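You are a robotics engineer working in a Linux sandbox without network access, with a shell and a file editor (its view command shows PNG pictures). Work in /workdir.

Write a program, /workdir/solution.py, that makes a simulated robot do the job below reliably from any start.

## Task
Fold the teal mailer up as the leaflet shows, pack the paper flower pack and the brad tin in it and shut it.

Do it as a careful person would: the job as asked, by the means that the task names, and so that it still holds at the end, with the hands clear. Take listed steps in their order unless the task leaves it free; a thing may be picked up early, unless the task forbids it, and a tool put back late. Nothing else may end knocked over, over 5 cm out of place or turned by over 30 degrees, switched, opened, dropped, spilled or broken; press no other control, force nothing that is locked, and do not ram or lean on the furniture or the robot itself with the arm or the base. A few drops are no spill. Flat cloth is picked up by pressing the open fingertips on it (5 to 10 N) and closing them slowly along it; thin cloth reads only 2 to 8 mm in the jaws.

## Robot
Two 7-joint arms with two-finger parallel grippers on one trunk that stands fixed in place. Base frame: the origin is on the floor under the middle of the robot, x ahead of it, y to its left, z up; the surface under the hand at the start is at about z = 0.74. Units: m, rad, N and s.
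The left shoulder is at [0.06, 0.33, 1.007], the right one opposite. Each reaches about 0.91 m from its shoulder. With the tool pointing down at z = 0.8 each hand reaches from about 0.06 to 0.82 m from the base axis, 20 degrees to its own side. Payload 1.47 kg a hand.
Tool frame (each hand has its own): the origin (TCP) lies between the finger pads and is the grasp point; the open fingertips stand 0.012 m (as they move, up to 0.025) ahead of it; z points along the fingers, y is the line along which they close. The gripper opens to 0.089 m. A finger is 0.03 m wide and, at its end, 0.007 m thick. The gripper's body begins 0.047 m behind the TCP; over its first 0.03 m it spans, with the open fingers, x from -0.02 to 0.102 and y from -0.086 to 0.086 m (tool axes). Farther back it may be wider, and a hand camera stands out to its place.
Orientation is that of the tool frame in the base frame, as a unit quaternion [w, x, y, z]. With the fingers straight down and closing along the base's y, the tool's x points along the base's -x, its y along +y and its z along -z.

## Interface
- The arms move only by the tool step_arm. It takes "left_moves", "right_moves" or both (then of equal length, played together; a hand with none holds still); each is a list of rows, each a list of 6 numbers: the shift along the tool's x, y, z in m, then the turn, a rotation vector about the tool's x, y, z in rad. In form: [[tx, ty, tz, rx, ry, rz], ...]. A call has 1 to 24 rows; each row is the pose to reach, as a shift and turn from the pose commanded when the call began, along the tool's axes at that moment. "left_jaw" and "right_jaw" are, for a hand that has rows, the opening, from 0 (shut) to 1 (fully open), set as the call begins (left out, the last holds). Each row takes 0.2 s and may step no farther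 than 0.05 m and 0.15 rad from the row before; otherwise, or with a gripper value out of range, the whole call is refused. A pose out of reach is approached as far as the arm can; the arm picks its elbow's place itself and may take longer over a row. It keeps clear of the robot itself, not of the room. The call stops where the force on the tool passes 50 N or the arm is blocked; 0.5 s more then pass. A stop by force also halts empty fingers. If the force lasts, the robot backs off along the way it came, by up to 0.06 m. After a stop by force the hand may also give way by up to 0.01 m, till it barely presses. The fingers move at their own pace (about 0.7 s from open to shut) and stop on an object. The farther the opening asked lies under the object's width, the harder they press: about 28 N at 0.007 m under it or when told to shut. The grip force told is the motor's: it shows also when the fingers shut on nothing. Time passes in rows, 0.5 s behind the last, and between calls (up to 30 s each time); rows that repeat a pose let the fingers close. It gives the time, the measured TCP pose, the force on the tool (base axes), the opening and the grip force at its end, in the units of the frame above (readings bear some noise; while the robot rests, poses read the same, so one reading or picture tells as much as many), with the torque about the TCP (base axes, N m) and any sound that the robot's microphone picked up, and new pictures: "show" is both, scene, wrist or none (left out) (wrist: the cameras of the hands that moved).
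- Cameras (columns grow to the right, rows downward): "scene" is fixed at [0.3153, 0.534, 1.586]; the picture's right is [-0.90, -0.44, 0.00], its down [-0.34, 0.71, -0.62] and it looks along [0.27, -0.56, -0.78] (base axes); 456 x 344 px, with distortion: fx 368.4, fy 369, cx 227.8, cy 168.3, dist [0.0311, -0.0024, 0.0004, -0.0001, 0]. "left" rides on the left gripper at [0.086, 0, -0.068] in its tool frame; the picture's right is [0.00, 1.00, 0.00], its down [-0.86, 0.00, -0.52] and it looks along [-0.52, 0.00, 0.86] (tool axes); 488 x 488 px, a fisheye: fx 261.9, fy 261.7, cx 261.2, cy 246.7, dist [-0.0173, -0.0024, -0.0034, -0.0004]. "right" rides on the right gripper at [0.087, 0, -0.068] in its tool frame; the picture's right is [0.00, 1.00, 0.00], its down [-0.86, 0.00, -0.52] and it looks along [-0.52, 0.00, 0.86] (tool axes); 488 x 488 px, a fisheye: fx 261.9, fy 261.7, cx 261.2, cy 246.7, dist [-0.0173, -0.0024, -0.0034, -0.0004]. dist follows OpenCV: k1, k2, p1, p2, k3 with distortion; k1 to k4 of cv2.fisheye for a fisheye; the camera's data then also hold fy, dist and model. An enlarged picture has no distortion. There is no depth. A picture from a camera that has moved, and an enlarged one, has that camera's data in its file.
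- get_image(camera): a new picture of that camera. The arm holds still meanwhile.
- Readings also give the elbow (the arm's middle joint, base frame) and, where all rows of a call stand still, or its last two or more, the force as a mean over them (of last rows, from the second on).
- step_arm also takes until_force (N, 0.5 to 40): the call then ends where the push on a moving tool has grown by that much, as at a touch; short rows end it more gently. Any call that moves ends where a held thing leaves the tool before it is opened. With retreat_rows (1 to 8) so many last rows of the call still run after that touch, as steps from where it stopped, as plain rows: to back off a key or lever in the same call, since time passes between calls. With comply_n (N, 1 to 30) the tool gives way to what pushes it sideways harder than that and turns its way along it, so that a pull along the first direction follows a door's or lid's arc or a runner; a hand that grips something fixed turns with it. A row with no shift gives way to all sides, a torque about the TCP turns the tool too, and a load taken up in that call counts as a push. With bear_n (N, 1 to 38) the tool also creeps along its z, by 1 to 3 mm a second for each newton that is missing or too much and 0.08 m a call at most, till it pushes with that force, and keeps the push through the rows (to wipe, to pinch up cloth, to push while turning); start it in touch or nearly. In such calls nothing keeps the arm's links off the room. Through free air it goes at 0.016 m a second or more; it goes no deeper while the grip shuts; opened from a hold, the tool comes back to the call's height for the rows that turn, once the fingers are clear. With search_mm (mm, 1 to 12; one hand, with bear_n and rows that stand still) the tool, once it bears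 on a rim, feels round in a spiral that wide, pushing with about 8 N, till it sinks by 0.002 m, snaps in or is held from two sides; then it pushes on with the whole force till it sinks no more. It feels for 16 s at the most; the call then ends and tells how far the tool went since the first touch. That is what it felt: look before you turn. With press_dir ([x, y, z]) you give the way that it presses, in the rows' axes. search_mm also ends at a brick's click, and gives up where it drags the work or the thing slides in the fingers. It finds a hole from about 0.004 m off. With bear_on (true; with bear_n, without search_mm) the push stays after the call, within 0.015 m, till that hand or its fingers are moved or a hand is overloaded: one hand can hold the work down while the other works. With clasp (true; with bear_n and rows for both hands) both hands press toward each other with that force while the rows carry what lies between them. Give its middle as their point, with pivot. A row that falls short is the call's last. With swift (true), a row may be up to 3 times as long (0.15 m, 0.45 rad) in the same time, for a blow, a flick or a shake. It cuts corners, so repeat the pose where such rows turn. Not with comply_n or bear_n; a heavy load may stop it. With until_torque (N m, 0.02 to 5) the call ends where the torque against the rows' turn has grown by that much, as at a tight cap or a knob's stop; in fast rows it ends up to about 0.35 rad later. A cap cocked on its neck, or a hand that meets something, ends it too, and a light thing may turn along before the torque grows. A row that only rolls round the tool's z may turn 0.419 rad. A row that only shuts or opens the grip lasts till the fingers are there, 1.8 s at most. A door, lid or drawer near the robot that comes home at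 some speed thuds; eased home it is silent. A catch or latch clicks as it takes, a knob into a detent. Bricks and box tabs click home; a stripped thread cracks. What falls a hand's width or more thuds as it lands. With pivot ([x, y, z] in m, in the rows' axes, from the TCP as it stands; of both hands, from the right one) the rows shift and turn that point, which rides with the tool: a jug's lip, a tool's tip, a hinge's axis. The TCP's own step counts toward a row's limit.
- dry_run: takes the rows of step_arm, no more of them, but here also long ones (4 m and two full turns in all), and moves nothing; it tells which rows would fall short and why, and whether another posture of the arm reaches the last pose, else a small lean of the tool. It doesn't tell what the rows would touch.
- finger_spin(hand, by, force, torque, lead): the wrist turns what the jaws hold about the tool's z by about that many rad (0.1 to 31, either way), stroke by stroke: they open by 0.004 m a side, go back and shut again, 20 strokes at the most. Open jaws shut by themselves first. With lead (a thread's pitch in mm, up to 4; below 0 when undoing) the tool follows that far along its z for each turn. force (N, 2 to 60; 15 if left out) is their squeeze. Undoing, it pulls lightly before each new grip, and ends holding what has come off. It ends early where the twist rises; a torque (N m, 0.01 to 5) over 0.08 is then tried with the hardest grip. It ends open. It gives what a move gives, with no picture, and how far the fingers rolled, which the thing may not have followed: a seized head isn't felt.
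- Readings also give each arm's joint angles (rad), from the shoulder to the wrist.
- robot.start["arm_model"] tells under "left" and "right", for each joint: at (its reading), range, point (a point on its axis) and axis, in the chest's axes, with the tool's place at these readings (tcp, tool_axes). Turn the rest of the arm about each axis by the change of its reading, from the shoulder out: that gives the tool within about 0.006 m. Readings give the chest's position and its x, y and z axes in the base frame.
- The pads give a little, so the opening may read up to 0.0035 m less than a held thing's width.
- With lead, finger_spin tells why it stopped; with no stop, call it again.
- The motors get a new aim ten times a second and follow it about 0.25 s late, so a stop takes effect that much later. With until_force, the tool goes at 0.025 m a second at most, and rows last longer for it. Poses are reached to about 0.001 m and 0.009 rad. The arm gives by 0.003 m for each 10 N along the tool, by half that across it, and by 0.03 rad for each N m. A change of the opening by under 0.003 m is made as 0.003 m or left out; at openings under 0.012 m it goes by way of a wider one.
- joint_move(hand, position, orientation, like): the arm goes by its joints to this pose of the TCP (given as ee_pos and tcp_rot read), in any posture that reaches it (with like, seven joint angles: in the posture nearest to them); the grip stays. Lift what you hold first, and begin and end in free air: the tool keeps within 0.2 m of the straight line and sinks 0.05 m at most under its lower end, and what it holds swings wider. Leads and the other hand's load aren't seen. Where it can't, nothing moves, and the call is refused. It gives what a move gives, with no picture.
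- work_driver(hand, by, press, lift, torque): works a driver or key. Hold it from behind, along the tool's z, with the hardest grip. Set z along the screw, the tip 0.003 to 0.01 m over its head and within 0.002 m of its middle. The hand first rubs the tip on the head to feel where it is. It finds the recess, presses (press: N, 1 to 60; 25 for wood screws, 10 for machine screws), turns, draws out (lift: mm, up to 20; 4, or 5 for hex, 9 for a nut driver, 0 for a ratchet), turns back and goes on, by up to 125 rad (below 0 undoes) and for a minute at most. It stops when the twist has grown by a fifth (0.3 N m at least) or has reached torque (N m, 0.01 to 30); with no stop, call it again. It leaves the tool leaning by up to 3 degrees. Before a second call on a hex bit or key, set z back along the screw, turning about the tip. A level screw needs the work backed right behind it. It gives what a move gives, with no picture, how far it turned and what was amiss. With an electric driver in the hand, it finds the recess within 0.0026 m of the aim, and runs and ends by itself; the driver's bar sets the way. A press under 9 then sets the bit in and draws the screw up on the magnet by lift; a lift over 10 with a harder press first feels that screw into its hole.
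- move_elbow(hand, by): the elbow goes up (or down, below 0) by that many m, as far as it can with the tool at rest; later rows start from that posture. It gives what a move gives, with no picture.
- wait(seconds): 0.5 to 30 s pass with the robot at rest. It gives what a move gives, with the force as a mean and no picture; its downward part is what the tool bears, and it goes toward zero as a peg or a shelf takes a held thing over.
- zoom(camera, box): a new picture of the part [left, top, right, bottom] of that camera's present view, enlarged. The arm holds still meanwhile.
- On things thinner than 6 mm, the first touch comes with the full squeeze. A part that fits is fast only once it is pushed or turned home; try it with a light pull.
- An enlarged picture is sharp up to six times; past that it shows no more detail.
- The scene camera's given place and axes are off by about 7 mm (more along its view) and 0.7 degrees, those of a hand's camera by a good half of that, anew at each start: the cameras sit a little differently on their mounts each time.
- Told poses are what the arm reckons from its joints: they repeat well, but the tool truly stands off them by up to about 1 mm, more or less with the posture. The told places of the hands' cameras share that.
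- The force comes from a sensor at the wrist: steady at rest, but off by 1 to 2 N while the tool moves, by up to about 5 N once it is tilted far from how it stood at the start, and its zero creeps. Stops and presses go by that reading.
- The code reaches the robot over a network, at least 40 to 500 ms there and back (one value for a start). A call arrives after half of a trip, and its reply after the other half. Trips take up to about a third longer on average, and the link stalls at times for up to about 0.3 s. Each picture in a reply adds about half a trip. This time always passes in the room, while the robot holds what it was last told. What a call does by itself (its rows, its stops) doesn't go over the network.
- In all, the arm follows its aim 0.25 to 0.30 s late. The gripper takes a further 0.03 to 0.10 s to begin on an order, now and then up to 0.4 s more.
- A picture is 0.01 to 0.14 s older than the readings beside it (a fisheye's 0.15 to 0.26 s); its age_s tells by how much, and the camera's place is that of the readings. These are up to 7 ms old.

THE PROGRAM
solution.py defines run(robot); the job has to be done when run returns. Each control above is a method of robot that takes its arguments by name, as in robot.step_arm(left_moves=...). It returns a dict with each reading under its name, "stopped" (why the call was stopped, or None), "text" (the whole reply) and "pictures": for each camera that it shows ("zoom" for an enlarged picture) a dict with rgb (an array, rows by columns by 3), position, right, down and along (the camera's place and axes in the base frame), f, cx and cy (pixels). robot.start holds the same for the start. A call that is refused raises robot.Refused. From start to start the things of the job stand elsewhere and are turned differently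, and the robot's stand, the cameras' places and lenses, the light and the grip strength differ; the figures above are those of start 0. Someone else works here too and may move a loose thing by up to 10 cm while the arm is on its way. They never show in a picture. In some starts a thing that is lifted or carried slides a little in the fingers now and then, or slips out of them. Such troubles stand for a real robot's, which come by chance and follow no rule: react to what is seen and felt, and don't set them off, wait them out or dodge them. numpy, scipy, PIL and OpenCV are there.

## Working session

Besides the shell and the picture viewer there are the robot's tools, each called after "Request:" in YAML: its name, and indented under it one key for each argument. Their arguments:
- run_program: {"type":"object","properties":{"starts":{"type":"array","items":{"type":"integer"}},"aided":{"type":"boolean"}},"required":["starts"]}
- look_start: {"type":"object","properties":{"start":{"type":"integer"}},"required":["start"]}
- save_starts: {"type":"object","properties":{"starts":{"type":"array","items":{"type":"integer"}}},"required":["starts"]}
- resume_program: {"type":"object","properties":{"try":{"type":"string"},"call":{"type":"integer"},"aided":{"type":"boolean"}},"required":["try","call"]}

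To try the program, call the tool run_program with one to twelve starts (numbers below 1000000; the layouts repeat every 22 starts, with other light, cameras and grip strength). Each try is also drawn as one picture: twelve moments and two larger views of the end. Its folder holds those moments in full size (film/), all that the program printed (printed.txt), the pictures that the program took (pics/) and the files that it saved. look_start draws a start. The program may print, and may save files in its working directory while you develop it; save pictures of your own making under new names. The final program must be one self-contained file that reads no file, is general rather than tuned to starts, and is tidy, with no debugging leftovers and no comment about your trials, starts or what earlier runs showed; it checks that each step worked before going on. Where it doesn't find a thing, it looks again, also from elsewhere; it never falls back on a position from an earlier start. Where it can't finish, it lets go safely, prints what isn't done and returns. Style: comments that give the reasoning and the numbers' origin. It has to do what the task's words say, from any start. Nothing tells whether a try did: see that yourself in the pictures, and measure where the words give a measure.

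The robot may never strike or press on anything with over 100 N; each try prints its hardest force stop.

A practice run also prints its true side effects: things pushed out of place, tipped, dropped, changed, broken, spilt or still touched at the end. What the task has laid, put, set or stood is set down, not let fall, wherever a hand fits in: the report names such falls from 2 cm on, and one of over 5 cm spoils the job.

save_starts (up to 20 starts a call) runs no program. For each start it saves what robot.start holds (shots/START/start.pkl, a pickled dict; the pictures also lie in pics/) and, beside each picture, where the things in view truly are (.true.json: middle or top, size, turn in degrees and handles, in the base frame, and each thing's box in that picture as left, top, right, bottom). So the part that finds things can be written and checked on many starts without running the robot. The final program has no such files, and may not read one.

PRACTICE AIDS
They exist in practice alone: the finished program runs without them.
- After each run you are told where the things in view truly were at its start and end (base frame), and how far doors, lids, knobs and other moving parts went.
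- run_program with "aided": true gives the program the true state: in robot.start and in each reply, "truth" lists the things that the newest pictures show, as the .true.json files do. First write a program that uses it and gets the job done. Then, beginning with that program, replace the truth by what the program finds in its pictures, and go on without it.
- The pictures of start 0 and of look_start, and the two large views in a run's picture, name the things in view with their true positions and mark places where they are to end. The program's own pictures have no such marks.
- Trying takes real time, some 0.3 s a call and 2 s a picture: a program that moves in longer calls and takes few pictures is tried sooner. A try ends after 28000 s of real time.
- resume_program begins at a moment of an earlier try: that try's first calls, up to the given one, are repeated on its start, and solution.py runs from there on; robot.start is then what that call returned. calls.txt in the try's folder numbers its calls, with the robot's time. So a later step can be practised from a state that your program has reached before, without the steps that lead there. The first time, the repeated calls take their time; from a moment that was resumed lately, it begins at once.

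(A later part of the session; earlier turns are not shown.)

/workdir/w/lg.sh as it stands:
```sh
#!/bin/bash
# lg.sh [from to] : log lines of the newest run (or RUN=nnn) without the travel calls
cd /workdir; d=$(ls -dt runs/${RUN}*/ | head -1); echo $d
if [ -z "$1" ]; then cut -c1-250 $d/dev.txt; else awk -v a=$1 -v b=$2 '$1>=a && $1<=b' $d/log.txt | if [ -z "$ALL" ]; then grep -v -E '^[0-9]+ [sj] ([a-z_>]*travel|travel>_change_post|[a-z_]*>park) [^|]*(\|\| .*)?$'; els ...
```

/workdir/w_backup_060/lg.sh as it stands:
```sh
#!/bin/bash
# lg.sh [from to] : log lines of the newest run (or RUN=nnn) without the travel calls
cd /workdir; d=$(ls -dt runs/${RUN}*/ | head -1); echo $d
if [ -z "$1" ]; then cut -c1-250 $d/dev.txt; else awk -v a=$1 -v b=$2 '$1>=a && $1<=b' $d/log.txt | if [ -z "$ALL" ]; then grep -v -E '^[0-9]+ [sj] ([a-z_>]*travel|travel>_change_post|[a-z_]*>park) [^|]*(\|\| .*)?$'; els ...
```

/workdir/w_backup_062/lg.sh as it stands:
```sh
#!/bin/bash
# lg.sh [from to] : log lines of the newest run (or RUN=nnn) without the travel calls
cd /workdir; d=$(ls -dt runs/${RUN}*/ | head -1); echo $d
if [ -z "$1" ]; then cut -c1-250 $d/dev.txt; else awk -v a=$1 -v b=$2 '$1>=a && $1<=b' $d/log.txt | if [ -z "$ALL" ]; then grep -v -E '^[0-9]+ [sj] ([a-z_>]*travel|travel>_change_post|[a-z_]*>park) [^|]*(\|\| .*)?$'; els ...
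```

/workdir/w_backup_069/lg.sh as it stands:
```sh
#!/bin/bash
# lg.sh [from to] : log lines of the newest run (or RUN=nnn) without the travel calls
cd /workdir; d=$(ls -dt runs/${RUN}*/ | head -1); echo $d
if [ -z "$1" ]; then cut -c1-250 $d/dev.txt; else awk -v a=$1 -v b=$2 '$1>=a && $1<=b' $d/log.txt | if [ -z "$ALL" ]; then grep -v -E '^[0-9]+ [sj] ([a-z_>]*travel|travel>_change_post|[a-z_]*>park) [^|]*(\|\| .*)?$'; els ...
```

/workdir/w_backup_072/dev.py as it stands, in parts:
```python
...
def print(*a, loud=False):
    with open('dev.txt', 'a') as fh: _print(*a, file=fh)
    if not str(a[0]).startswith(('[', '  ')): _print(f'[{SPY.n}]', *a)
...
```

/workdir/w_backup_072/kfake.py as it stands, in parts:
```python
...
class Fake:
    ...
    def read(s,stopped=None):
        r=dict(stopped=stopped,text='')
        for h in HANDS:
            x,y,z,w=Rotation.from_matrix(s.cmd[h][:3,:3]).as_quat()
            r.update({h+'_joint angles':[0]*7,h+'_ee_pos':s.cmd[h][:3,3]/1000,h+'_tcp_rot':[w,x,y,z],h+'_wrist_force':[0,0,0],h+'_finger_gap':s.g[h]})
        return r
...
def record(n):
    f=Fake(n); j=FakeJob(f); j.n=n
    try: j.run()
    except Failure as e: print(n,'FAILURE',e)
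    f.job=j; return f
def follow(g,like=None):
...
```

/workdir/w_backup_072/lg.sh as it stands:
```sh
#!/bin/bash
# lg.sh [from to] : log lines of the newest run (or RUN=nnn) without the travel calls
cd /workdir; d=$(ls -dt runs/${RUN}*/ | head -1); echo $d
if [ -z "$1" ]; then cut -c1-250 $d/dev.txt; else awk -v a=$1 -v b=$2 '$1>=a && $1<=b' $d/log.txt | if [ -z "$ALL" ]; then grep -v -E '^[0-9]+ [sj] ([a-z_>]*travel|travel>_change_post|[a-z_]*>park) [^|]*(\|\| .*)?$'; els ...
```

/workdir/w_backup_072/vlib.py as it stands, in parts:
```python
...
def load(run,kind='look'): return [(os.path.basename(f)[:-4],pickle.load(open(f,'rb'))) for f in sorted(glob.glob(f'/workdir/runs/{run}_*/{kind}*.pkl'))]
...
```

```bash
cd /workdir; RUN=073_start707 ALL=1 W=230 w/lg.sh 249 262;  RUN=073_start707 ALL=1 W=330 w/lg.sh 298 341 | cut -c1-290
```

```text
runs/073_start707/
250 s travel>park L[-78.1 258.9 278.3] F[-1. -1.7 2.4] g88.8 e0.7 || M(510,-1,0,t0) RFE=90 FW=61 LFE=90 RBE=89 BW=57 lid=2
251 j travel>_change_post L[-69.9 367.8 200.1] F[-0.6 -0.9 1.5] g88.8 e0.6 q[-0.27, -0.13, -0.13, 2.24, 0.48, 1.3, -2.23] || M(510,-1,0,t0) RFE=90 FW=61 RBE=89 BW=57 lid=2
252 j travel>_change_post L[-26.5 484.9 203.] F[-0.2 -0.3 0.1] g88.8 e0.8 q[-0.28, -0.14, -0.09, 2.21, 0.04, 0.98, -2.21] || M(510,-1,0,t0) RFE=90 FW=61 LFE=90 RBE=89 BW=57 lid=2 LBE=91
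253 j travel>_change_post L[46.9 546.8 268.1] F[0. -0.1 0.2] g88.8 e0.6 q[-0.2, -0.14, -0.14, 2.19, -0.42, 0.65, -2.18] || M(510,-1,0,t0) RFE=90 FW=61 LFE=90 RBE=89 BW=57 lid=2 LBE=91
254 j travel>_change_post L[122.1 521.8 351.1] F[-0.3 -0.2 0.] g88.8 e1.0 q[-0.22, -0.14, -0.08, 2.17, -0.87, 0.33, -2.15] || M(510,-1,0,t0) RFE=90 FW=61 LFE=90 RBE=89 BW=57 lid=2 LBE=91
255 j travel>_change_post L[157.5 425.7 398.8] F[0.1 -0.3 0.9] g88.8 e1.0 q[-0.13, -0.15, -0.14, 2.14, -1.32, 0.01, -2.12] || M(510,-1,0,t0) RFE=90 FW=61 LFE=90 RBE=89 BW=57 lid=2 LBE=91
256 j travel>_change_post L[130.9 315.9 384.8] F[-0.4 -0.3 1.4] g88.8 e0.7 q[-0.15, -0.15, -0.09, 2.12, -1.76, -0.32, -2.11] || M(510,-1,0,t0) RFE=90 FW=61 LFE=90 RBE=89 BW=57 lid=2 LBE=91
257 j travel>_change_post L[46.4 254.3 326.7] F[-0.6 -1. 1.5] g88.8 e0.9 q[-0.18, -0.15, -0.04, 2.1, -2.19, -0.65, -2.1] || M(510,-1,0,t0) RFE=90 FW=61 RBE=89 BW=57 lid=2 LBE=91
258 j travel>_change_post L[-68.3 273.3 268.6] F[-0.1 -0.6 1.3] g88.8 e0.5 q[-0.08, -0.14, -0.1, 2.07, -2.65, -0.96, -2.06] || M(510,-1,0,t0) RFE=90 FW=61 LFE=90 RBE=89 BW=57 lid=2
259 s pinch>travel L[-107.4 72.2 98.2] F[-0.4 -0.9 1.3] g35.6 e0.5 || M(510,-1,0,t0) RFE=90 FW=61 LFE=90 RBE=89 LBE=91
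260 s grip_front_w>pinch L[-69.7 45.1 32.9] F[-0.4 -0.9 1.3] g35.6 e1.0 || M(510,-1,0,t0) RFE=90 FW=61 LFE=90 RBE=89 BW=57 LBE=91
261 s pinch>set_jaws L[-69.8 45.3 32.9] F[-0.5 -1. 1.3] g2.7 e0.9 || M(513,0,1,t1) RFE=90 FW=59 LFE=90 RBE=89 BW=57 LBE=91
262 s square_walls>grip_front_w L[-52.2 45.1 37.1] F[-0.7 -0.4 6.] g3.2 e1.4 || M(513,0,1,t0) RFE=90 FW=90 LFE=90 RBE=89 BW=58 lid=2 LBE=91
runs/073_start707/
298 s let_go>unpinch L[-12.7 85.5 82.2] F[-0.1 -0.1 0.5] g24.0 e1.0 || M(511,4,0,t0) RFE=89 FW=61 LFE=90 RBE=88 BW=66 lid=2 LBE=90
299 s travel>park L[-73.3 277.7 264.6] F[-0.4 -0.2 0.5] g24.0 e1.0 R[-78.4 -260.7 278.4] F[0. -0.9 -2.4] g88.8 e0.5 || M(511,4,0,t0) RFE=89 LFE=90 RBE=88 LBE=90
300 j travel>_change_post L[-107.3 271. 233.9] F[-0.3 -0.8 1.3] g24.0 e0.7 q[0.08, -0.36, -0.18, 2.33, 0.35, 1.31, -2.53] || M(511,4,0,t0) RFE=89 LFE=90 RBE=88 LBE=90
301 j travel>_change_post L[-77.7 255.7 273.8] F[-1.1 -1.1 2.4] g24.0 e0.6 q[-0.22, -0.19, -0.15, 2.27, 0.85, 1.55, -2.17] || M(511,4,0,t0) RFE=89 LFE=90 RBE=88 LBE=90
302 j travel>_change_post R[-78.7 -261.9 274.4] F[-0.2 -0.8 -1.7] g88.8 e0.9 q[-0.26, -0.19, -0.12, 2.27, 0.85, 1.55, -2.18] || M(511,4,0,t0) RFE=89 LFE=90 RBE=88 LBE=90
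303 s views_from>travel L[2.4 197.3 189.8] F[-1.6 -1.2 2.6] g88.8 e0.4 R[1.6 -202.8 190.3] F[-0.1 -1. -2.3] g88.8 e0.6 || M(511,4,0,t0) RFE=89 LFE=90 RBE=88 LBE=90
306 s travel>park L[-79.9 253.6 278.3] F[-1.7 -1.1 2.3] g88.8 e0.3 || M(511,4,0,t0) RFE=89 FW=61 RBE=88 BW=66 lid=2
307 j travel>_change_post L[-71.7 363.2 201.5] F[-0.2 -0.6 1.2] g88.8 e0.5 q[-0.26, -0.14, -0.14, 2.24, 0.48, 1.3, -2.22] || M(511,4,0,t0) RFE=89 FW=61 RBE=88 BW=66 lid=2
308 j travel>_change_post L[-28.6 480.1 203.8] F[-0.2 -0.4 0.6] g88.8 e0.5 q[-0.28, -0.14, -0.09, 2.22, 0.03, 0.97, -2.21] || M(511,4,0,t0) RFE=89 FW=61 RBE=88 BW=66 lid=2 LBE=90
309 j travel>_change_post L[45.7 541.7 270.8] F[0.3 -0.1 0.7] g88.8 e1.1 q[-0.18, -0.14, -0.16, 2.19, -0.41, 0.66, -2.18] || M(511,4,0,t0) RFE=89 FW=61 RBE=88 BW=66 lid=2 LBE=90
310 j travel>_change_post L[119. 517. 352.1] F[0. -0.1 0.8] g88.8 e0.3 q[-0.2, -0.15, -0.1, 2.17, -0.85, 0.33, -2.17] || M(511,4,0,t0) RFE=89 FW=61 RBE=88 BW=66 lid=2 LBE=90
311 j travel>_change_post L[154.7 421.6 399.1] F[-0.7 -0.4 1.] g88.8 e0.3 q[-0.12, -0.15, -0.14, 2.14, -1.32, 0.01, -2.12] || M(511,4,0,t0) RFE=89 FW=61 RBE=88 BW=66 lid=2 LBE=90
312 j travel>_change_post L[128.2 311.3 385.4] F[-0.7 -0.7 1.6] g88.8 e0.4 q[-0.14, -0.15, -0.1, 2.11, -1.79, -0.32, -2.08] || M(511,4,0,t0) RFE=89 FW=61 RBE=88 BW=66 lid=2 LBE=90
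313 j travel>_change_post L[44.5 249.3 326.1] F[-0.7 -0.5 1.6] g88.8 e0.6 q[-0.16, -0.15, -0.06, 2.1, -2.2, -0.64, -2.09] || M(511,4,0,t0) RFE=89 FW=61 RBE=88 BW=66 lid=2
314 j travel>_change_post L[-70. 269. 268.] F[-0.4 -0.6 1.6] g88.8 e0.6 q[-0.07, -0.15, -0.12, 2.07, -2.66, -0.96, -2.06] || M(511,4,0,t0) RFE=89 FW=61 RBE=88 BW=66 lid=2
315 s pinch>travel L[-107.4 71.8 98.5] F[-0.2 -0.9 1.5] g35.6 e0.7 || M(511,4,0,t0) RFE=89 FW=61 LFE=90 RBE=88 LBE=90
316 s grip_front_w>pinch L[-70.3 44.4 33.1] F[-0.5 -0.7 1.6] g35.6 e0.7 || M(511,4,0,t0) RFE=89 FW=61 LFE=90 RBE=88 BW=66 lid=2 LBE=90
317 s pinch>set_jaws L[-70.5 44.6 33.1] F[-0.6 -0.7 1.4] g2.7 e0.5 || M(511,4,0,t0) RFE=89 FW=60 LFE=90 RBE=88 BW=66 lid=2 LBE=90
318 s square_walls>grip_front_w L[-64.5 44.7 35.7] F[-0.8 0. 5.2] g3.2 e18.4 | left hand out of reach, approached as far as the arm can: row 5 (row 5: joint 7 at its end (1 is at the shoulder); short by 0.006 m and 0.087 rad) || M(511,4,0,t0) RFE=89 FW=72 LFE=90 RBE=88 BW=63 lid=2 LBE=90
319 s unpinch>set_jaws L[-64.6 44.5 35.8] F[-0.2 -1.9 4.6] g3.2 e0.2 R[0.6 -204.6 190.1] F[0. -1.3 -2.5] g88.8 e0.5 || M(511,4,0,t0) RFE=89 FW=72 LFE=90 RBE=88 BW=63 lid=2 LBE=90
320 s let_go>unpinch L[-64.7 44.7 35.7] F[-0.9 -0.4 5.1] g2.7 e0.2 R[0.9 -266.8 223.3] F[-0.1 -0.9 -2.] g88.8 e1.0 || M(511,4,0,t0) RFE=89 FW=72 LFE=90 RBE=88 BW=62 lid=2 LBE=90
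321 s unpinch>set_jaws L[-64.5 44.7 34.7] F[-0.7 -0.4 1.2] g24.0 e1.0 || M(511,4,0,t0) RFE=89 FW=61 LFE=90 RBE=88 BW=62 lid=2 LBE=90
322 s let_go>unpinch L[-65.6 44.7 37.5] F[-0.5 -0.8 1.4] g24.0 e68.1 | left hand out of reach, approached as far as the arm can: row 1 (row 1: joint 7 at its end (1 is at the shoulder); short by 0.014 m and 0.0 rad) || M(511,4,0,t0) RFE=89 FW=61 LFE=90 RBE=88 BW=62 lid=2 LBE=90
323 s travel>park L[-65.3 45.4 38.5] F[-0.9 -0.6 1.4] g24.0 e319.0 R[1.1 -266.5 223.5] F[0.1 -0.7 -2.4] g88.8 e97.1 | left hand out of reach, approached as far as the arm can: row 1 (row 1: joint 7 at its end (1 is at the shoulder); short by 0.035 m and 0.0 rad) || M(511,5,0,t0) RFE=89 FW=
324 j travel>_change_post L[-79.5 254.2 273.9] F[-1.5 -1.2 2.1] g24.0 e0.5 q[-0.24, -0.19, -0.14, 2.27, 0.85, 1.55, -2.18] || M(557,250,54,t0) RFE=89 FW=58 LFE=78 BW=62 lid=2 LBE=90
325 j travel>_change_post R[-78.6 -263.1 274.6] F[0.3 -1.1 -1.9] g88.8 e0.5 q[-0.26, -0.19, -0.12, 2.27, 0.85, 1.55, -2.18] || M(557,250,54,t0) RFE=89 FW=58 LFE=78 BW=62 lid=2 LBE=90
326 s views_from>travel L[0.3 195.3 190.] F[-1.5 -1.2 2.6] g88.8 e0.6 R[0.5 -204.4 189.7] F[0. -0.9 -2.3] g88.8 e0.5 || M(557,250,54,t0) RFE=89 FW=58 LFE=78 RBE=88 BW=62 lid=2 LBE=90
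329 s travel>park L[-80.3 253.6 277.3] F[-1.7 -1.4 2.1] g88.8 e1.0 R[-78.8 -262.3 278.2] F[-0.1 -0.9 -2.4] g88.8 e0.2 || M(557,250,54,t0) RFE=89 FW=58 LFE=78 BW=62 lid=2 LBE=90
330 j travel>_change_post L[-80. 253.8 274.] F[-1.3 -1. 2.2] g88.8 e0.5 q[-0.24, -0.19, -0.13, 2.27, 0.85, 1.54, -2.18] || M(557,250,54,t0) RFE=89 FW=58 LFE=78 BW=62 lid=2 LBE=90
331 j travel>_change_post R[-79.4 -263.8 274.8] F[-0.1 -1.1 -1.9] g88.8 e0.9 q[-0.27, -0.19, -0.12, 2.27, 0.85, 1.55, -2.17] || M(557,250,54,t0) RFE=89 FW=58 LFE=78 BW=62 lid=2 LBE=90
332 s views_from>travel L[30.3 255.7 269.5] F[-1.7 -1.3 2.7] g88.8 e0.5 R[30.8 -264.6 270.1] F[-0.3 -1.3 -2.5] g88.8 e0.5 || M(557,250,54,t0) RFE=89 FW=58 LFE=78 RBE=88 BW=62 lid=2 LBE=90
335 s travel>park L[-79.9 253.3 278.5] F[-1.4 -1.6 2.8] g88.8 e0.5 R[-79.3 -262.8 278.] F[-0.3 -0.8 -2.] g88.8 e0.7 || M(557,250,54,t0) RFE=89 FW=58 LFE=78 BW=62 lid=2 LBE=90
336 j travel>_change_post L[-79.9 253. 273.7] F[-1. -1.2 2.3] g88.8 e1.2 q[-0.25, -0.19, -0.13, 2.27, 0.85, 1.55, -2.18] || M(557,250,54,t0) RFE=89 FW=58 LFE=78 BW=62 lid=2 LBE=90
337 j travel>_change_post R[-79.5 -263.2 274.4] F[-0.4 -1. -1.9] g88.8 e0.6 q[-0.27, -0.19, -0.11, 2.27, 0.85, 1.55, -2.18] || M(557,250,54,t0) RFE=89 FW=58 LFE=78 BW=62 lid=2 LBE=90
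338 s views_from>travel L[-29.5 154.9 319.6] F[-1.7 -1.5 2.6] g88.8 e1.0 R[-29.2 -164.6 319.8] F[-0.5 -1.3 -2.1] g88.8 e0.4 || M(557,250,54,t0) RFE=89 FW=58 LFE=78 RBE=88 BW=62 lid=2 LBE=90
341 s give_up>park L[71. 79.8 278.4] F[-1.3 -1.7 2.4] g88.8 e0.1 R[-340.3 -231.5 278.7] F[-0.6 -1. -2.1] g88.8 e0.5 || M(557,250,54,t0) RFE=89 FW=58 LFE=78 BW=62 lid=2 LBE=90
```

```bash
cd /workdir; ls runs/073_start707 | head -50; grep -n -E '^ *(259|260|262|315|316|318) ' runs/073_start707/calls.txt | cut -c1-400; cat w/kfake.py; python3 - <<'P'
import pickle,glob
d=pickle.load(open(glob.glob('shots/*/start.pkl')[0],'rb'))
for h in ('left','right'): print(d['arm_model'][h]['range'])
P
```

```text
calls.txt
dev.txt
film
film.png
log.txt
look016.pkl
look039.pkl
look064.pkl
look070.pkl
look094.pkl
look132.pkl
look167.pkl
look208.pkl
look249.pkl
look268.pkl
look294.pkl
look305.pkl
look340.pkl
pics
printed.txt
solution.py
state_back_wall_up.pkl
state_front_wall_up.pkl
state_left_ears_in.pkl
state_right_ears_in.pkl
state_right_side_wall_locked.pkl
thing022.pkl
thing024.pkl
259:259 478.2 s step_arm
260:260 482.1 s step_arm
262:262 486.4 s step_arm
315:315 576.6 s step_arm
316:316 581.7 s step_arm
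318:318 585.3 s step_arm
"kinematic stand-in for the real program; records per-posture segments"
import sys,pickle,json,glob,inspect
SRC=''.join(open(f'/workdir/w/{f}.py').read() for f in ('s1_core','s2_mailer','s3_vision','s4_poses','s5_task'))
exec(compile(SRC,'prog','exec'))
np.set_printoptions(precision=2,suppress=True,linewidth=200)
MM=pickle.load(open('/workdir/shots/0/start.pkl','rb'))['arm_model']
MD={h:dict(p=np.array(m['point']),a=unit(np.array(m['axis'])),at=np.array(m['at']),tcp=np.array(m['tcp']),ax=np.array(m['tool_axes']).T) for h,m in MM.items()}
RG=np.array(MM['left']['range'])
def fk(h,q):
    m=MD[h]; R=np.eye(3); t=vec(0,0,1.007); P=np.empty((7,3)); A=np.empty((7,3))
    for i in range(7):
        p=m['p'][i]; a=m['a'][i]; P[i]=R@p+t; A[i]=R@a
        Q=cv2.Rodrigues(a*(q[i]-m['at'][i]))[0]; t=P[i]-R@(Q@p); R=R@Q
    return R@m['tcp']+t,R@m['ax'],P,A
def ik(h,T,q,it=40):
    q=np.array(q,float); p=T[:3,3]/1000; R=T[:3,:3]
    for k in range(it):
        x,Rt,P,A=fk(h,q); e=np.concatenate([p-x,0.3*cv2.Rodrigues(R@Rt.T)[0].ravel()]); n=np.linalg.norm(e)
        if n<4e-4: break
        d=x-P; J=np.vstack([A[:,1]*d[:,2]-A[:,2]*d[:,1],A[:,2]*d[:,0]-A[:,0]*d[:,2],A[:,0]*d[:,1]-A[:,1]*d[:,0],0.3*A.T])
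        dq=J.T@np.linalg.solve(J@J.T+1e-4*np.eye(6),e); q=q+dq*min(1,0.3/np.abs(dq).max())
    return q,n
def truth(n):
    T={}
    for f in glob.glob(f'/workdir/shots/{n}/pics/*.true.json'):
        j=json.load(open(f)); j=j['things'] if isinstance(j,dict) else j
        for t in j: T[t['name']]=t
    return T
EDGE=[379,435,383,431,436,328,433,385,337,438,334,339,435,386,434,437,436,388,384,433,339,341]
class Fake:
    class Refused(Exception): pass
    def __init__(s,n):
        s.st=pickle.load(open(f'/workdir/shots/{n}/start.pkl','rb')); s.n=0; s.t=0; s.g={h:.0888 for h in HANDS}
        a=Arms.__new__(Arms); a.reading=s.st; s.cmd={h:a.tcp(h) for h in HANDS}
        s.seg={h:dict(hand=h,name='start',like=s.st[h+'_joint angles'],poses=[s.cmd[h]],where=[''],t=[0]) for h in HANDS}; s.segs=list(s.seg.values())
        s.start=s.read()
    def read(s,stopped=None):
        r=dict(stopped=stopped,text='')
        for h in HANDS:
            x,y,z,w=Rotation.from_matrix(s.cmd[h][:3,:3]).as_quat()
            r.update({h+'_joint angles':[0]*7,h+'_ee_pos':s.cmd[h][:3,3]/1000,h+'_tcp_rot':[w,x,y,z],h+'_wrist_force':[0,0,0],h+'_finger_gap':s.g[h]})
        return r
    def where(s):
        f=sys._getframe(); o=[]
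        while f:
            if f.f_code.co_filename=='prog': o.append(f.f_code.co_name)
            f=f.f_back
        return '>'.join(x for x in o[::-1] if x not in('run','<lambda>','move','_call'))
    def step_arm(s,**k):
        s.n+=1; stop=None; w=s.where()
        for h in HANDS:
            rows=k.get(h+'_moves')
            if rows is None: continue
            assert 1<=len(rows)<=24
            if 'touch' in w: rows=rows[:-3] or rows; stop='touch'
            if h+'_jaw' in k: assert 0<=k[h+'_jaw']<=1; s.g[h]=k[h+'_jaw']*.0888
            T0=s.cmd[h]
            for i,r in enumerate(rows):
                T=moved(T0,1000*vec(*r[:3]),r[3:]); d,a=difference(s.cmd[h],T)
                assert np.linalg.norm(d)<=50 and np.linalg.norm(a)<=.15,'row too long'
                s.cmd[h]=T; g=s.seg[h]; d,a=difference(g['poses'][-1],T)
                if np.linalg.norm(d)>15 or np.linalg.norm(a)>.06: g['poses'].append(T); g['where'].append(w); g['t'].append(s.t+.2*i)
            n=len(rows)
        s.t+=n*.2+.8; return s.read(stop)
    def posture(s,hand,like):
        s.n+=2; x,R=fk(hand,like)[:2]; T=rigid(R,1000*x); s.cmd[hand]=T
        s.t+=5; g=dict(hand=hand,name=[k for k,v in POSTURES.items() if np.allclose(v,like)][0],like=like,poses=[T],where=[s.where()],t=[s.t],prev=s.seg[hand]); s.seg[hand]=g; s.segs.append(g)
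        return s.read()
def _cp(a,hand,goal): a.reading=a.robot.posture(hand,goal); a.aim[hand]=a.tcp(hand)
Arms._change_posture=_cp
class FakeJob(Job):
    def survey(s):
        s.arms.travel({h:survey_pose(h,530,180) for h in HANDS},'down',WIDE_OPEN); s.arms.travel({h:viewpoint(h) for h in HANDS},'side',WIDE_OPEN)
        T=truth(s.n); m=T['teal mailer']; s.shape=flat_shape(1000*m['centre'][0],1000*m['centre'][1],740,m['yaw']+90); s.edge=EDGE[s.n]
        for t in s.things:
            c=T[t.name]; t.place=vec(1000*c['centre'][0],1000*c['centre'][1],wrap(c['yaw'],180)); t.find=lambda *a,t=t:t.place.copy()
    def views(s,hands=HANDS): s.pics+=len(hands); return []
    def look(s,j=()): s.arms.travel({h:viewpoint(h) for h in HANDS},'side',WIDE_OPEN); s.views()
    def glance(s,*a): s.views(); return dict(s.shape)
    def check_grip(s,*a): pass
    def check_gap(s,*a): pass
    def packed(s,t): t.place=s.in_tray(2,t.slot); return Job.packed(s,t)
    pics=0
    def pack(s,t):
        if MOVED and t is s.things[0]: t.place=vec(*MOVED)
        if MOVED and t is s.things[1]: t.place=vec(MOVED[0],-MOVED[1],0)
        Job.pack(s,t)
import os; MOVED=eval(os.environ.get('MOVED','None'))
def record(n):
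    f=Fake(n); j=FakeJob(f); j.n=n
    try: j.run()
    except Failure as e: print(n,'FAILURE',e)
    f.job=j; return f
def follow(g,like=None):
    h=g['hand']; q=np.array(g['like'] if like is None else like,float); poses=g['poses']
    if like is not None and g['name']!='start':
        i=0
        while i+1<len(poses) and np.linalg.norm(poses[i+1][:3,3]-PARKING[h])<max(12,np.linalg.norm(poses[i][:3,3]-PARKING[h])): i+=1
        x,R=fk(h,q)[:2]; T=rigid(R,1000*x); d,r=difference(T,poses[i]); n=int(max(np.linalg.norm(r)/.1,np.linalg.norm(d)/30))+1
        poses=[moved(T,d*k/n,r*k/n) for k in range(n)]+poses[i:]
    out=[]
    for T in poses:
        q,e=ik(h,T,q,12); out.append(np.r_[q,e])
    return np.array(out)
def spheres(h,q):
    x,R,P,A=fk(h,q); a=A[4]*np.sign(A[4]@(P[4]-P[3]))
    pts=[P[3],P[4]-.3*a,P[4]-.15*a,P[4],P[6]]+[x+R@vec(*p) for p in ((0,0,-.15),(0,0,-.08),(0,.03,0),(0,-.03,0),(.087,0,-.075),(-.04,0,-.11))]
    return np.array(pts),np.array([.07,.055,.05,.055,.05,.05,.05,.03,.03,.03,.03])
def clearance(h,q):
    p,r=spheres(h,q); y=p[:,1]*SIDE[h]
    box=np.linalg.norm(np.maximum(0,np.maximum(vec(.42,-.135,.7)-p,p-vec(.67,.135,.965))),axis=1)
    return dict(box=(box-r).min(),table=(p[:,2]-r).min()-.79,wall=.645-(y+r).max() if h=='right' else 1,mid=(y-r).min()-.02,leaf=.76-(p[:,0]+r).max())
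def path_clear(h,q0,q1):
    C=[clearance(h,q0+(q1-q0)*k) for k in np.linspace(0,1,16)]; return {k:min(c[k] for c in C) for k in C[0]}
def margins(g,Q):
    h=g['hand']; q=Q[:,:7]; el=np.array([fk(h,x)[2][3] for x in q[::3]]); y=el[:,1]*SIDE[h]
    dq=np.abs(np.diff(q,axis=0)).max() if len(q)>1 else 0
    return dict(lo=(q-RG[:,0]).min(),hi=(RG[:,1]-q).min()+(.1 if (RG[:,1]-q).min(0).argmin()==3 else 0),elz=(el[:,2].min()-.92)*5,ely=(y.min()-.08)*4,wall=(.575-y.max())*8 if h=='right' else 1,dq=(.5-dq)*2,err=.6-200*Q[:,7].max())
if __name__=='__main__':
    for n in map(int,sys.argv[1:]):
        f=record(n); print('start',n,'calls',f.n,'time',round(f.t),'pics',f.job.pics); seen=set()
        for g in f.segs:
            Q=g['Q']=follow(g); m=margins(g,Q); w=min(m,key=m.get)
            if 'prev' in g:
                c=path_clear(g['hand'],g['prev']['Q'][-1,:7],Q[0,:7]); k=min(c,key=c.get); key=(g['prev']['name'],g['name'],k,round(c[k],2))
                if c[k]<.03 and key not in seen: seen.add(key); print('   JM',g['hand'],*key,g['where'][0][:50])
            if m[w]<.15 and g['name']!='start':
                key=(g['hand'],g['name'],w,round(m[w],1))
                if key in seen: continue
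                seen.add(key); q=Q[:,:7]
                i={'lo':(q-RG[:,0]).min(1).argmin(),'hi':(RG[:,1]-q).min(1).argmin(),'err':Q[:,7].argmax(),'dq':np.abs(np.diff(q,axis=0)).max(1).argmax() if len(q)>1 else 0}.get(w,0)
                print('  ',g['hand'],g['name'],w,round(m[w],2),g['where'][min(i,len(g['where'])-1)][:60],q[i])
[[-3.05433, 3.05433], [-2.02458, 2.05949], [-3.05433, 3.05433], [-0.05236, 3.15905], [-3.05433, 3.05433], [-1.65806, 3.10669], [-3.05433, 3.05433]]
[[-3.05433, 3.05433], [-2.02458, 2.05949], [-3.05433, 3.05433], [-0.05236, 3.15905], [-3.05433, 3.05433], [-1.65806, 3.10669], [-3.05433, 3.05433]]
```

```bash
cd /workdir; ls w
```

```text
a.png
b.png
build.sh
dev.py
e1.py
e10.py
e11.py
e12.py
e13.py
e14.py
e15.py
e16.py
e17.py
e18.py
e19.py
e2.py
e20.py
e21.py
e22.py
e3.py
e4.py
e5.py
e6.py
e7.py
e8.py
e9.py
f_ears.py
f_lid.py
f_press.py
f_shut.py
f_side.py
fake.py
geo.py
items.py
k2.py
k3.py
k4.py
k5.py
kfake.py
kfam.py
kin.py
kjm.py
kplan.py
kwall.py
last.sh
lay.py
lg.sh
lib.py
ll.sh
m_left0.png
m_left1.png
m_right0.png
m_right1.png
m_scene0.png
m_scene1.png
mk.sh
model.py
mont.py
ortho.py
p1.py
p_roll.py
p_sq.py
p_top.py
p_wedge.py
plain_063.py
plan.py
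pr.sh
s1_core.py
s2_mailer.py
s3_vision.py
s4_poses.py
s5_task.py
seeds.py
summ.py
t_fit.py
t_flat.py
t_match.py
t_prior.py
t_things.py
t_wall.py
t_wall2.py
t_wall3.py
vlib.py
```

```bash
cd /workdir; cat w/pr.sh; cat > /tmp/kv.py <<'P'
import sys; sys.argv=['x']
exec(open('/workdir/w/kfake.py').read().split("if __name__")[0])
f=record(3)
for g in f.segs:
    if g['name']=='vise':
        Q=follow(g); print(g['hand'],len(Q))
        for q,w,T in list(zip(Q,g['where'],g['poses']))[:44:2]: print('  ',q[:7],w[-30:],T[:3,3].round())
        break
P
python3 /tmp/kv.py
```

```text
#!/bin/bash
# pr.sh probe.py K=V...  (RUN, FROM in env)
cd /workdir; p=$1; shift; w/build.sh dev "CHEAT=False" "run=run_probe" "$@"; cat $p >> solution.py
right 29
   [-0.06 -0.15 -0.12  2.07 -2.66 -0.96 -2.05] front_wall>pinch>travel>travel [ 431. -282. 1030.]
   [ 0.01 -0.17  0.01  2.2  -2.65 -0.79 -1.91] front_wall>pinch>travel>travel [ 422. -215.  990.]
   [ 0.08 -0.13  0.16  2.25 -2.67 -0.61 -1.73] front_wall>pinch>travel>travel [ 412. -148.  950.]
   [ 0.15 -0.02  0.35  2.23 -2.82 -0.45 -1.4 ] front_wall>pinch>travel>travel [402. -81. 910.]
   [ 0.2   0.19  0.32  2.25 -2.82 -0.23 -1.43] old_ears>grip_front_wall>pinch [417. -67. 830.]
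   [ 0.25  0.39  0.27  2.07 -2.85 -0.31 -1.41] fold_ears>grip_front_wall [437. -54. 798.]
   [ 0.24  0.57  0.23  1.81 -2.84 -0.61 -1.39] fold_ears>grip_front_wall [449. -54. 800.]
   [ 0.24  0.42  0.26  2.02 -2.84 -0.36 -1.41] fold_ears>release_front_wall [439. -54. 798.]
   [ 0.24  0.29  0.29  2.18 -2.84 -0.23 -1.41] ars>release_front_wall>unpinch [427. -60. 812.]
   [ 0.17  0.18  0.33  2.22 -2.82 -0.3  -1.43] ars>release_front_wall>unpinch [416. -72. 843.]
   [ 0.16  0.09  0.34  2.22 -2.82 -0.39 -1.42] travel>park [410. -77. 875.]
   [ 0.17  0.04  0.33  2.17 -2.85 -0.49 -1.36] travel>park [410. -77. 910.]
   [ 0.03 -0.08  0.22  2.2  -2.68 -0.65 -1.7 ] travel>park [ 417. -145.  950.]
   [-0.06 -0.14  0.08  2.16 -2.65 -0.82 -1.89] travel>park [ 423. -212.  990.]
   [-0.13 -0.12 -0.04  2.04 -2.66 -1.   -2.03] travel>park [ 430. -280. 1030.]
```

```bash
cd /workdir; cat > solution.py <<'P'
import numpy as np
def run(robot):
    for h in ('left','right'): print(h, np.round(robot.start[h+'_joint angles'],2).tolist(), robot.start[h+'_elbow'])
P
```

```text
(no output)
```

Request:
resume_program:
  try: "073_start707"
  call: 315

```text
start 707: the program ran to its end; ended at 577 s after 0 calls; force stops 0; side effects: none; picture: runs/074_start707/film.png
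truly, at the start (base frame, m): teal mailer middle [0.556, -0.163, 0.741], turned -101.0 degrees; paper flower pack middle [0.634, 0.274, 0.749], turned -11.0 degrees; teal mailer inside top [0.56, -0.164, 0.743], turned -101.0 degrees; brad tin middle [0.655, -0.373, 0.749], turned 40.0 degrees; teal mailer right front ear middle [0.454, -0.254, 0.741], turned to -0.0 degrees (shut 90.0, open 0.0); teal mailer front wall middle [0.474, -0.148, 0.741], turned to 0.0 degrees (shut 90.0, open 0.0); teal mailer right outer wall middle [0.533, -0.28, 0.741], turned to -0.0 degrees (shut 90.0, open 0.0); teal mailer left front ear middle [0.495, -0.041, 0.741], turned to -0.0 degrees (shut 90.0, open 0.0); teal mailer right wall top middle [0.527, -0.314, 0.741], turned to 0.0 degrees (shut 90.0, open 0.0); teal mailer right inner wall middle [0.521, -0.346, 0.741], turned to 0.0 degrees (shut 90.0, open 0.0); teal mailer left inner wall middle [0.591, 0.019, 0.741], turned to 0.0 degrees (shut 90.0, open 0.0); teal mailer left wall top middle [0.585, -0.013, 0.741], turned to 0.0 degrees (shut 90.0, open 0.0); teal mailer left outer wall middle [0.578, -0.046, 0.741], turned to -0.0 degrees (shut 90.0, open 0.0); teal mailer right back ear middle [0.617, -0.285, 0.741], turned to 0.0 degrees (shut 90.0, open 0.0); teal mailer back wall middle [0.639, -0.179, 0.741], turned to -0.0 degrees (shut 90.0, open 0.0)
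truly, at the end (base frame, m): teal mailer middle [0.511, 0.004, 0.741], turned -90.0 degrees; paper flower pack middle [0.641, 0.314, 0.749], turned -120.0 degrees; teal mailer inside top [0.515, 0.004, 0.743], turned -90.0 degrees; brad tin middle [0.71, -0.367, 0.749], turned 41.0 degrees; teal mailer left front ear middle [0.464, 0.089, 0.778], turned to 89.6 degrees (shut 90.0, open 0.0); teal mailer front wall middle [0.443, 0.004, 0.768], turned to 61.0 degrees (shut 90.0, open 0.0); teal mailer left outer wall middle [0.511, 0.123, 0.742], turned to 0.4 degrees (shut 90.0, open 0.0); teal mailer left back ear middle [0.555, 0.088, 0.778], turned to 89.6 degrees (shut 90.0, open 0.0); teal mailer left wall top middle [0.511, 0.156, 0.742], turned to -0.0 degrees (shut 90.0, open 0.0); teal mailer right lid wing middle [0.608, -0.096, 0.846], turned to 0.5 degrees (shut 90.0, open 0.0); teal mailer left inner wall middle [0.511, 0.19, 0.742], turned to -0.0 degrees (shut 90.0, open 0.0); teal mailer right front ear middle [0.463, -0.081, 0.778], turned to 89.4 degrees (shut 90.0, open 0.0); teal mailer right inner wall middle [0.51, -0.183, 0.742], turned to -0.0 degrees (shut 90.0, open 0.0); teal mailer right wall top middle [0.51, -0.149, 0.742], turned to 0.3 degrees (shut 90.0, open 0.0); teal mailer left lid wing middle [0.609, 0.103, 0.846], turned to 0.0 degrees (shut 90.0, open 0.0); teal mailer right back ear middle [0.554, -0.082, 0.778], turned to 87.7 degrees (shut 90.0, open 0.0)
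truly, parts that move: teal mailer right front ear turns from 90 (shut) to 0 (open) degrees: -0 at the start, -0 to 172 on the way, 89.4 at the end; teal mailer front wall turns from 90 (shut) to 0 (open) degrees: 0 at the start, -0.1 to 95.4 on the way, 61 at the end; teal mailer right outer wall turns from 90 (shut) to 0 (open) degrees: -0 at the start, -0 to 0.6 on the way, 0.1 at the end; teal mailer left front ear turns from 90 (shut) to 0 (open) degrees: -0 at the start, -0 to 172 on the way, 89.6 at the end; teal mailer right wall top turns from 90 (shut) to 0 (open) degrees: 0 at the start, 0 to 0.4 on the way, 0.3 at the end; teal mailer right inner wall turns from 90 (shut) to 0 (open) degrees: 0 at the start, 0 to 0 on the way, -0 at the end; teal mailer left inner wall turns from 90 (shut) to 0 (open) degrees: 0 at the start, 0 to 0 on the way, -0 at the end; teal mailer left wall top turns from 90 (shut) to 0 (open) degrees: 0 at the start, 0 to 0 on the way, -0 at the end
left [0.71, -0.05, -0.22, 2.48, -2.57, -0.13, -1.73] [0.0951, 0.315, 1.302]
right [-0.17, 0.18, -0.04, 2.16, 1.08, 1.38, -2.34] [0.1611, -0.3501, 1.2861]
```

Request:
resume_program:
  try: "073_start707"
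  call: 317

```text
start 707: the program ran to its end; ended at 584 s after 0 calls; force stops 0; side effects: mailer front is still touched; picture: runs/075_start707/film.png
truly, at the start (base frame, m): teal mailer middle [0.556, -0.163, 0.741], turned -101.0 degrees; paper flower pack middle [0.634, 0.274, 0.749], turned -11.0 degrees; teal mailer inside top [0.56, -0.164, 0.743], turned -101.0 degrees; brad tin middle [0.655, -0.373, 0.749], turned 40.0 degrees; teal mailer right front ear middle [0.454, -0.254, 0.741], turned to -0.0 degrees (shut 90.0, open 0.0); teal mailer front wall middle [0.474, -0.148, 0.741], turned to 0.0 degrees (shut 90.0, open 0.0); teal mailer right outer wall middle [0.533, -0.28, 0.741], turned to -0.0 degrees (shut 90.0, open 0.0); teal mailer left front ear middle [0.495, -0.041, 0.741], turned to -0.0 degrees (shut 90.0, open 0.0); teal mailer right wall top middle [0.527, -0.314, 0.741], turned to 0.0 degrees (shut 90.0, open 0.0); teal mailer right inner wall middle [0.521, -0.346, 0.741], turned to 0.0 degrees (shut 90.0, open 0.0); teal mailer left inner wall middle [0.591, 0.019, 0.741], turned to 0.0 degrees (shut 90.0, open 0.0); teal mailer left wall top middle [0.585, -0.013, 0.741], turned to 0.0 degrees (shut 90.0, open 0.0); teal mailer left outer wall middle [0.578, -0.046, 0.741], turned to -0.0 degrees (shut 90.0, open 0.0); teal mailer right back ear middle [0.617, -0.285, 0.741], turned to 0.0 degrees (shut 90.0, open 0.0); teal mailer back wall middle [0.639, -0.179, 0.741], turned to -0.0 degrees (shut 90.0, open 0.0)
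truly, at the end (base frame, m): teal mailer middle [0.511, 0.004, 0.742], turned -90.0 degrees; paper flower pack middle [0.641, 0.314, 0.749], turned -120.0 degrees; teal mailer inside top [0.515, 0.004, 0.743], turned -90.0 degrees; brad tin middle [0.71, -0.367, 0.749], turned 41.0 degrees; teal mailer left front ear middle [0.464, 0.089, 0.779], turned to 89.6 degrees (shut 90.0, open 0.0); teal mailer front wall middle [0.443, 0.004, 0.768], turned to 60.0 degrees (shut 90.0, open 0.0); teal mailer left outer wall middle [0.512, 0.123, 0.742], turned to 0.4 degrees (shut 90.0, open 0.0); teal mailer left back ear middle [0.556, 0.088, 0.778], turned to 89.6 degrees (shut 90.0, open 0.0); teal mailer left wall top middle [0.512, 0.156, 0.742], turned to -0.0 degrees (shut 90.0, open 0.0); teal mailer right front ear middle [0.464, -0.081, 0.779], turned to 89.4 degrees (shut 90.0, open 0.0); teal mailer back wall middle [0.578, 0.003, 0.769], turned to 65.5 degrees (shut 90.0, open 0.0); teal mailer left inner wall middle [0.512, 0.19, 0.743], turned to -0.0 degrees (shut 90.0, open 0.0); teal mailer right lid wing middle [0.61, -0.096, 0.845], turned to 0.5 degrees (shut 90.0, open 0.0); teal mailer right back ear middle [0.555, -0.082, 0.778], turned to 87.7 degrees (shut 90.0, open 0.0); teal mailer left lid wing middle [0.611, 0.103, 0.845], turned to 0.0 degrees (shut 90.0, open 0.0); teal mailer lid middle [0.611, 0.003, 0.845], turned to 1.6 degrees (shut 90.0, open 0.0)
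truly, parts that move: teal mailer right front ear turns from 90 (shut) to 0 (open) degrees: -0 at the start, -0 to 89.4 on the way, 89.4 at the end; teal mailer front wall turns from 90 (shut) to 0 (open) degrees: 0 at the start, 0 to 61 on the way, 60 at the end; teal mailer right outer wall turns from 90 (shut) to 0 (open) degrees: -0 at the start, -0 to -0 on the way, -0 at the end; teal mailer left front ear turns from 90 (shut) to 0 (open) degrees: -0 at the start, -0 to 89.6 on the way, 89.6 at the end; teal mailer right wall top turns from 90 (shut) to 0 (open) degrees: 0 at the start, 0 to 0.3 on the way, 0.3 at the end; teal mailer right inner wall turns from 90 (shut) to 0 (open) degrees: 0 at the start, 0 to 0 on the way, -0 at the end; teal mailer left inner wall turns from 90 (shut) to 0 (open) degrees: 0 at the start, 0 to 0 on the way, -0 at the end; teal mailer left wall top turns from 90 (shut) to 0 (open) degrees: 0 at the start, 0 to 0 on the way, -0 at the end
left [2.39, -0.61, -1.93, 2.49, -2.14, 0.39, -2.52] [0.2261, 0.418, 1.2379]
right [-0.17, 0.18, -0.04, 2.16, 1.08, 1.38, -2.34] [0.1611, -0.35, 1.2861]
```

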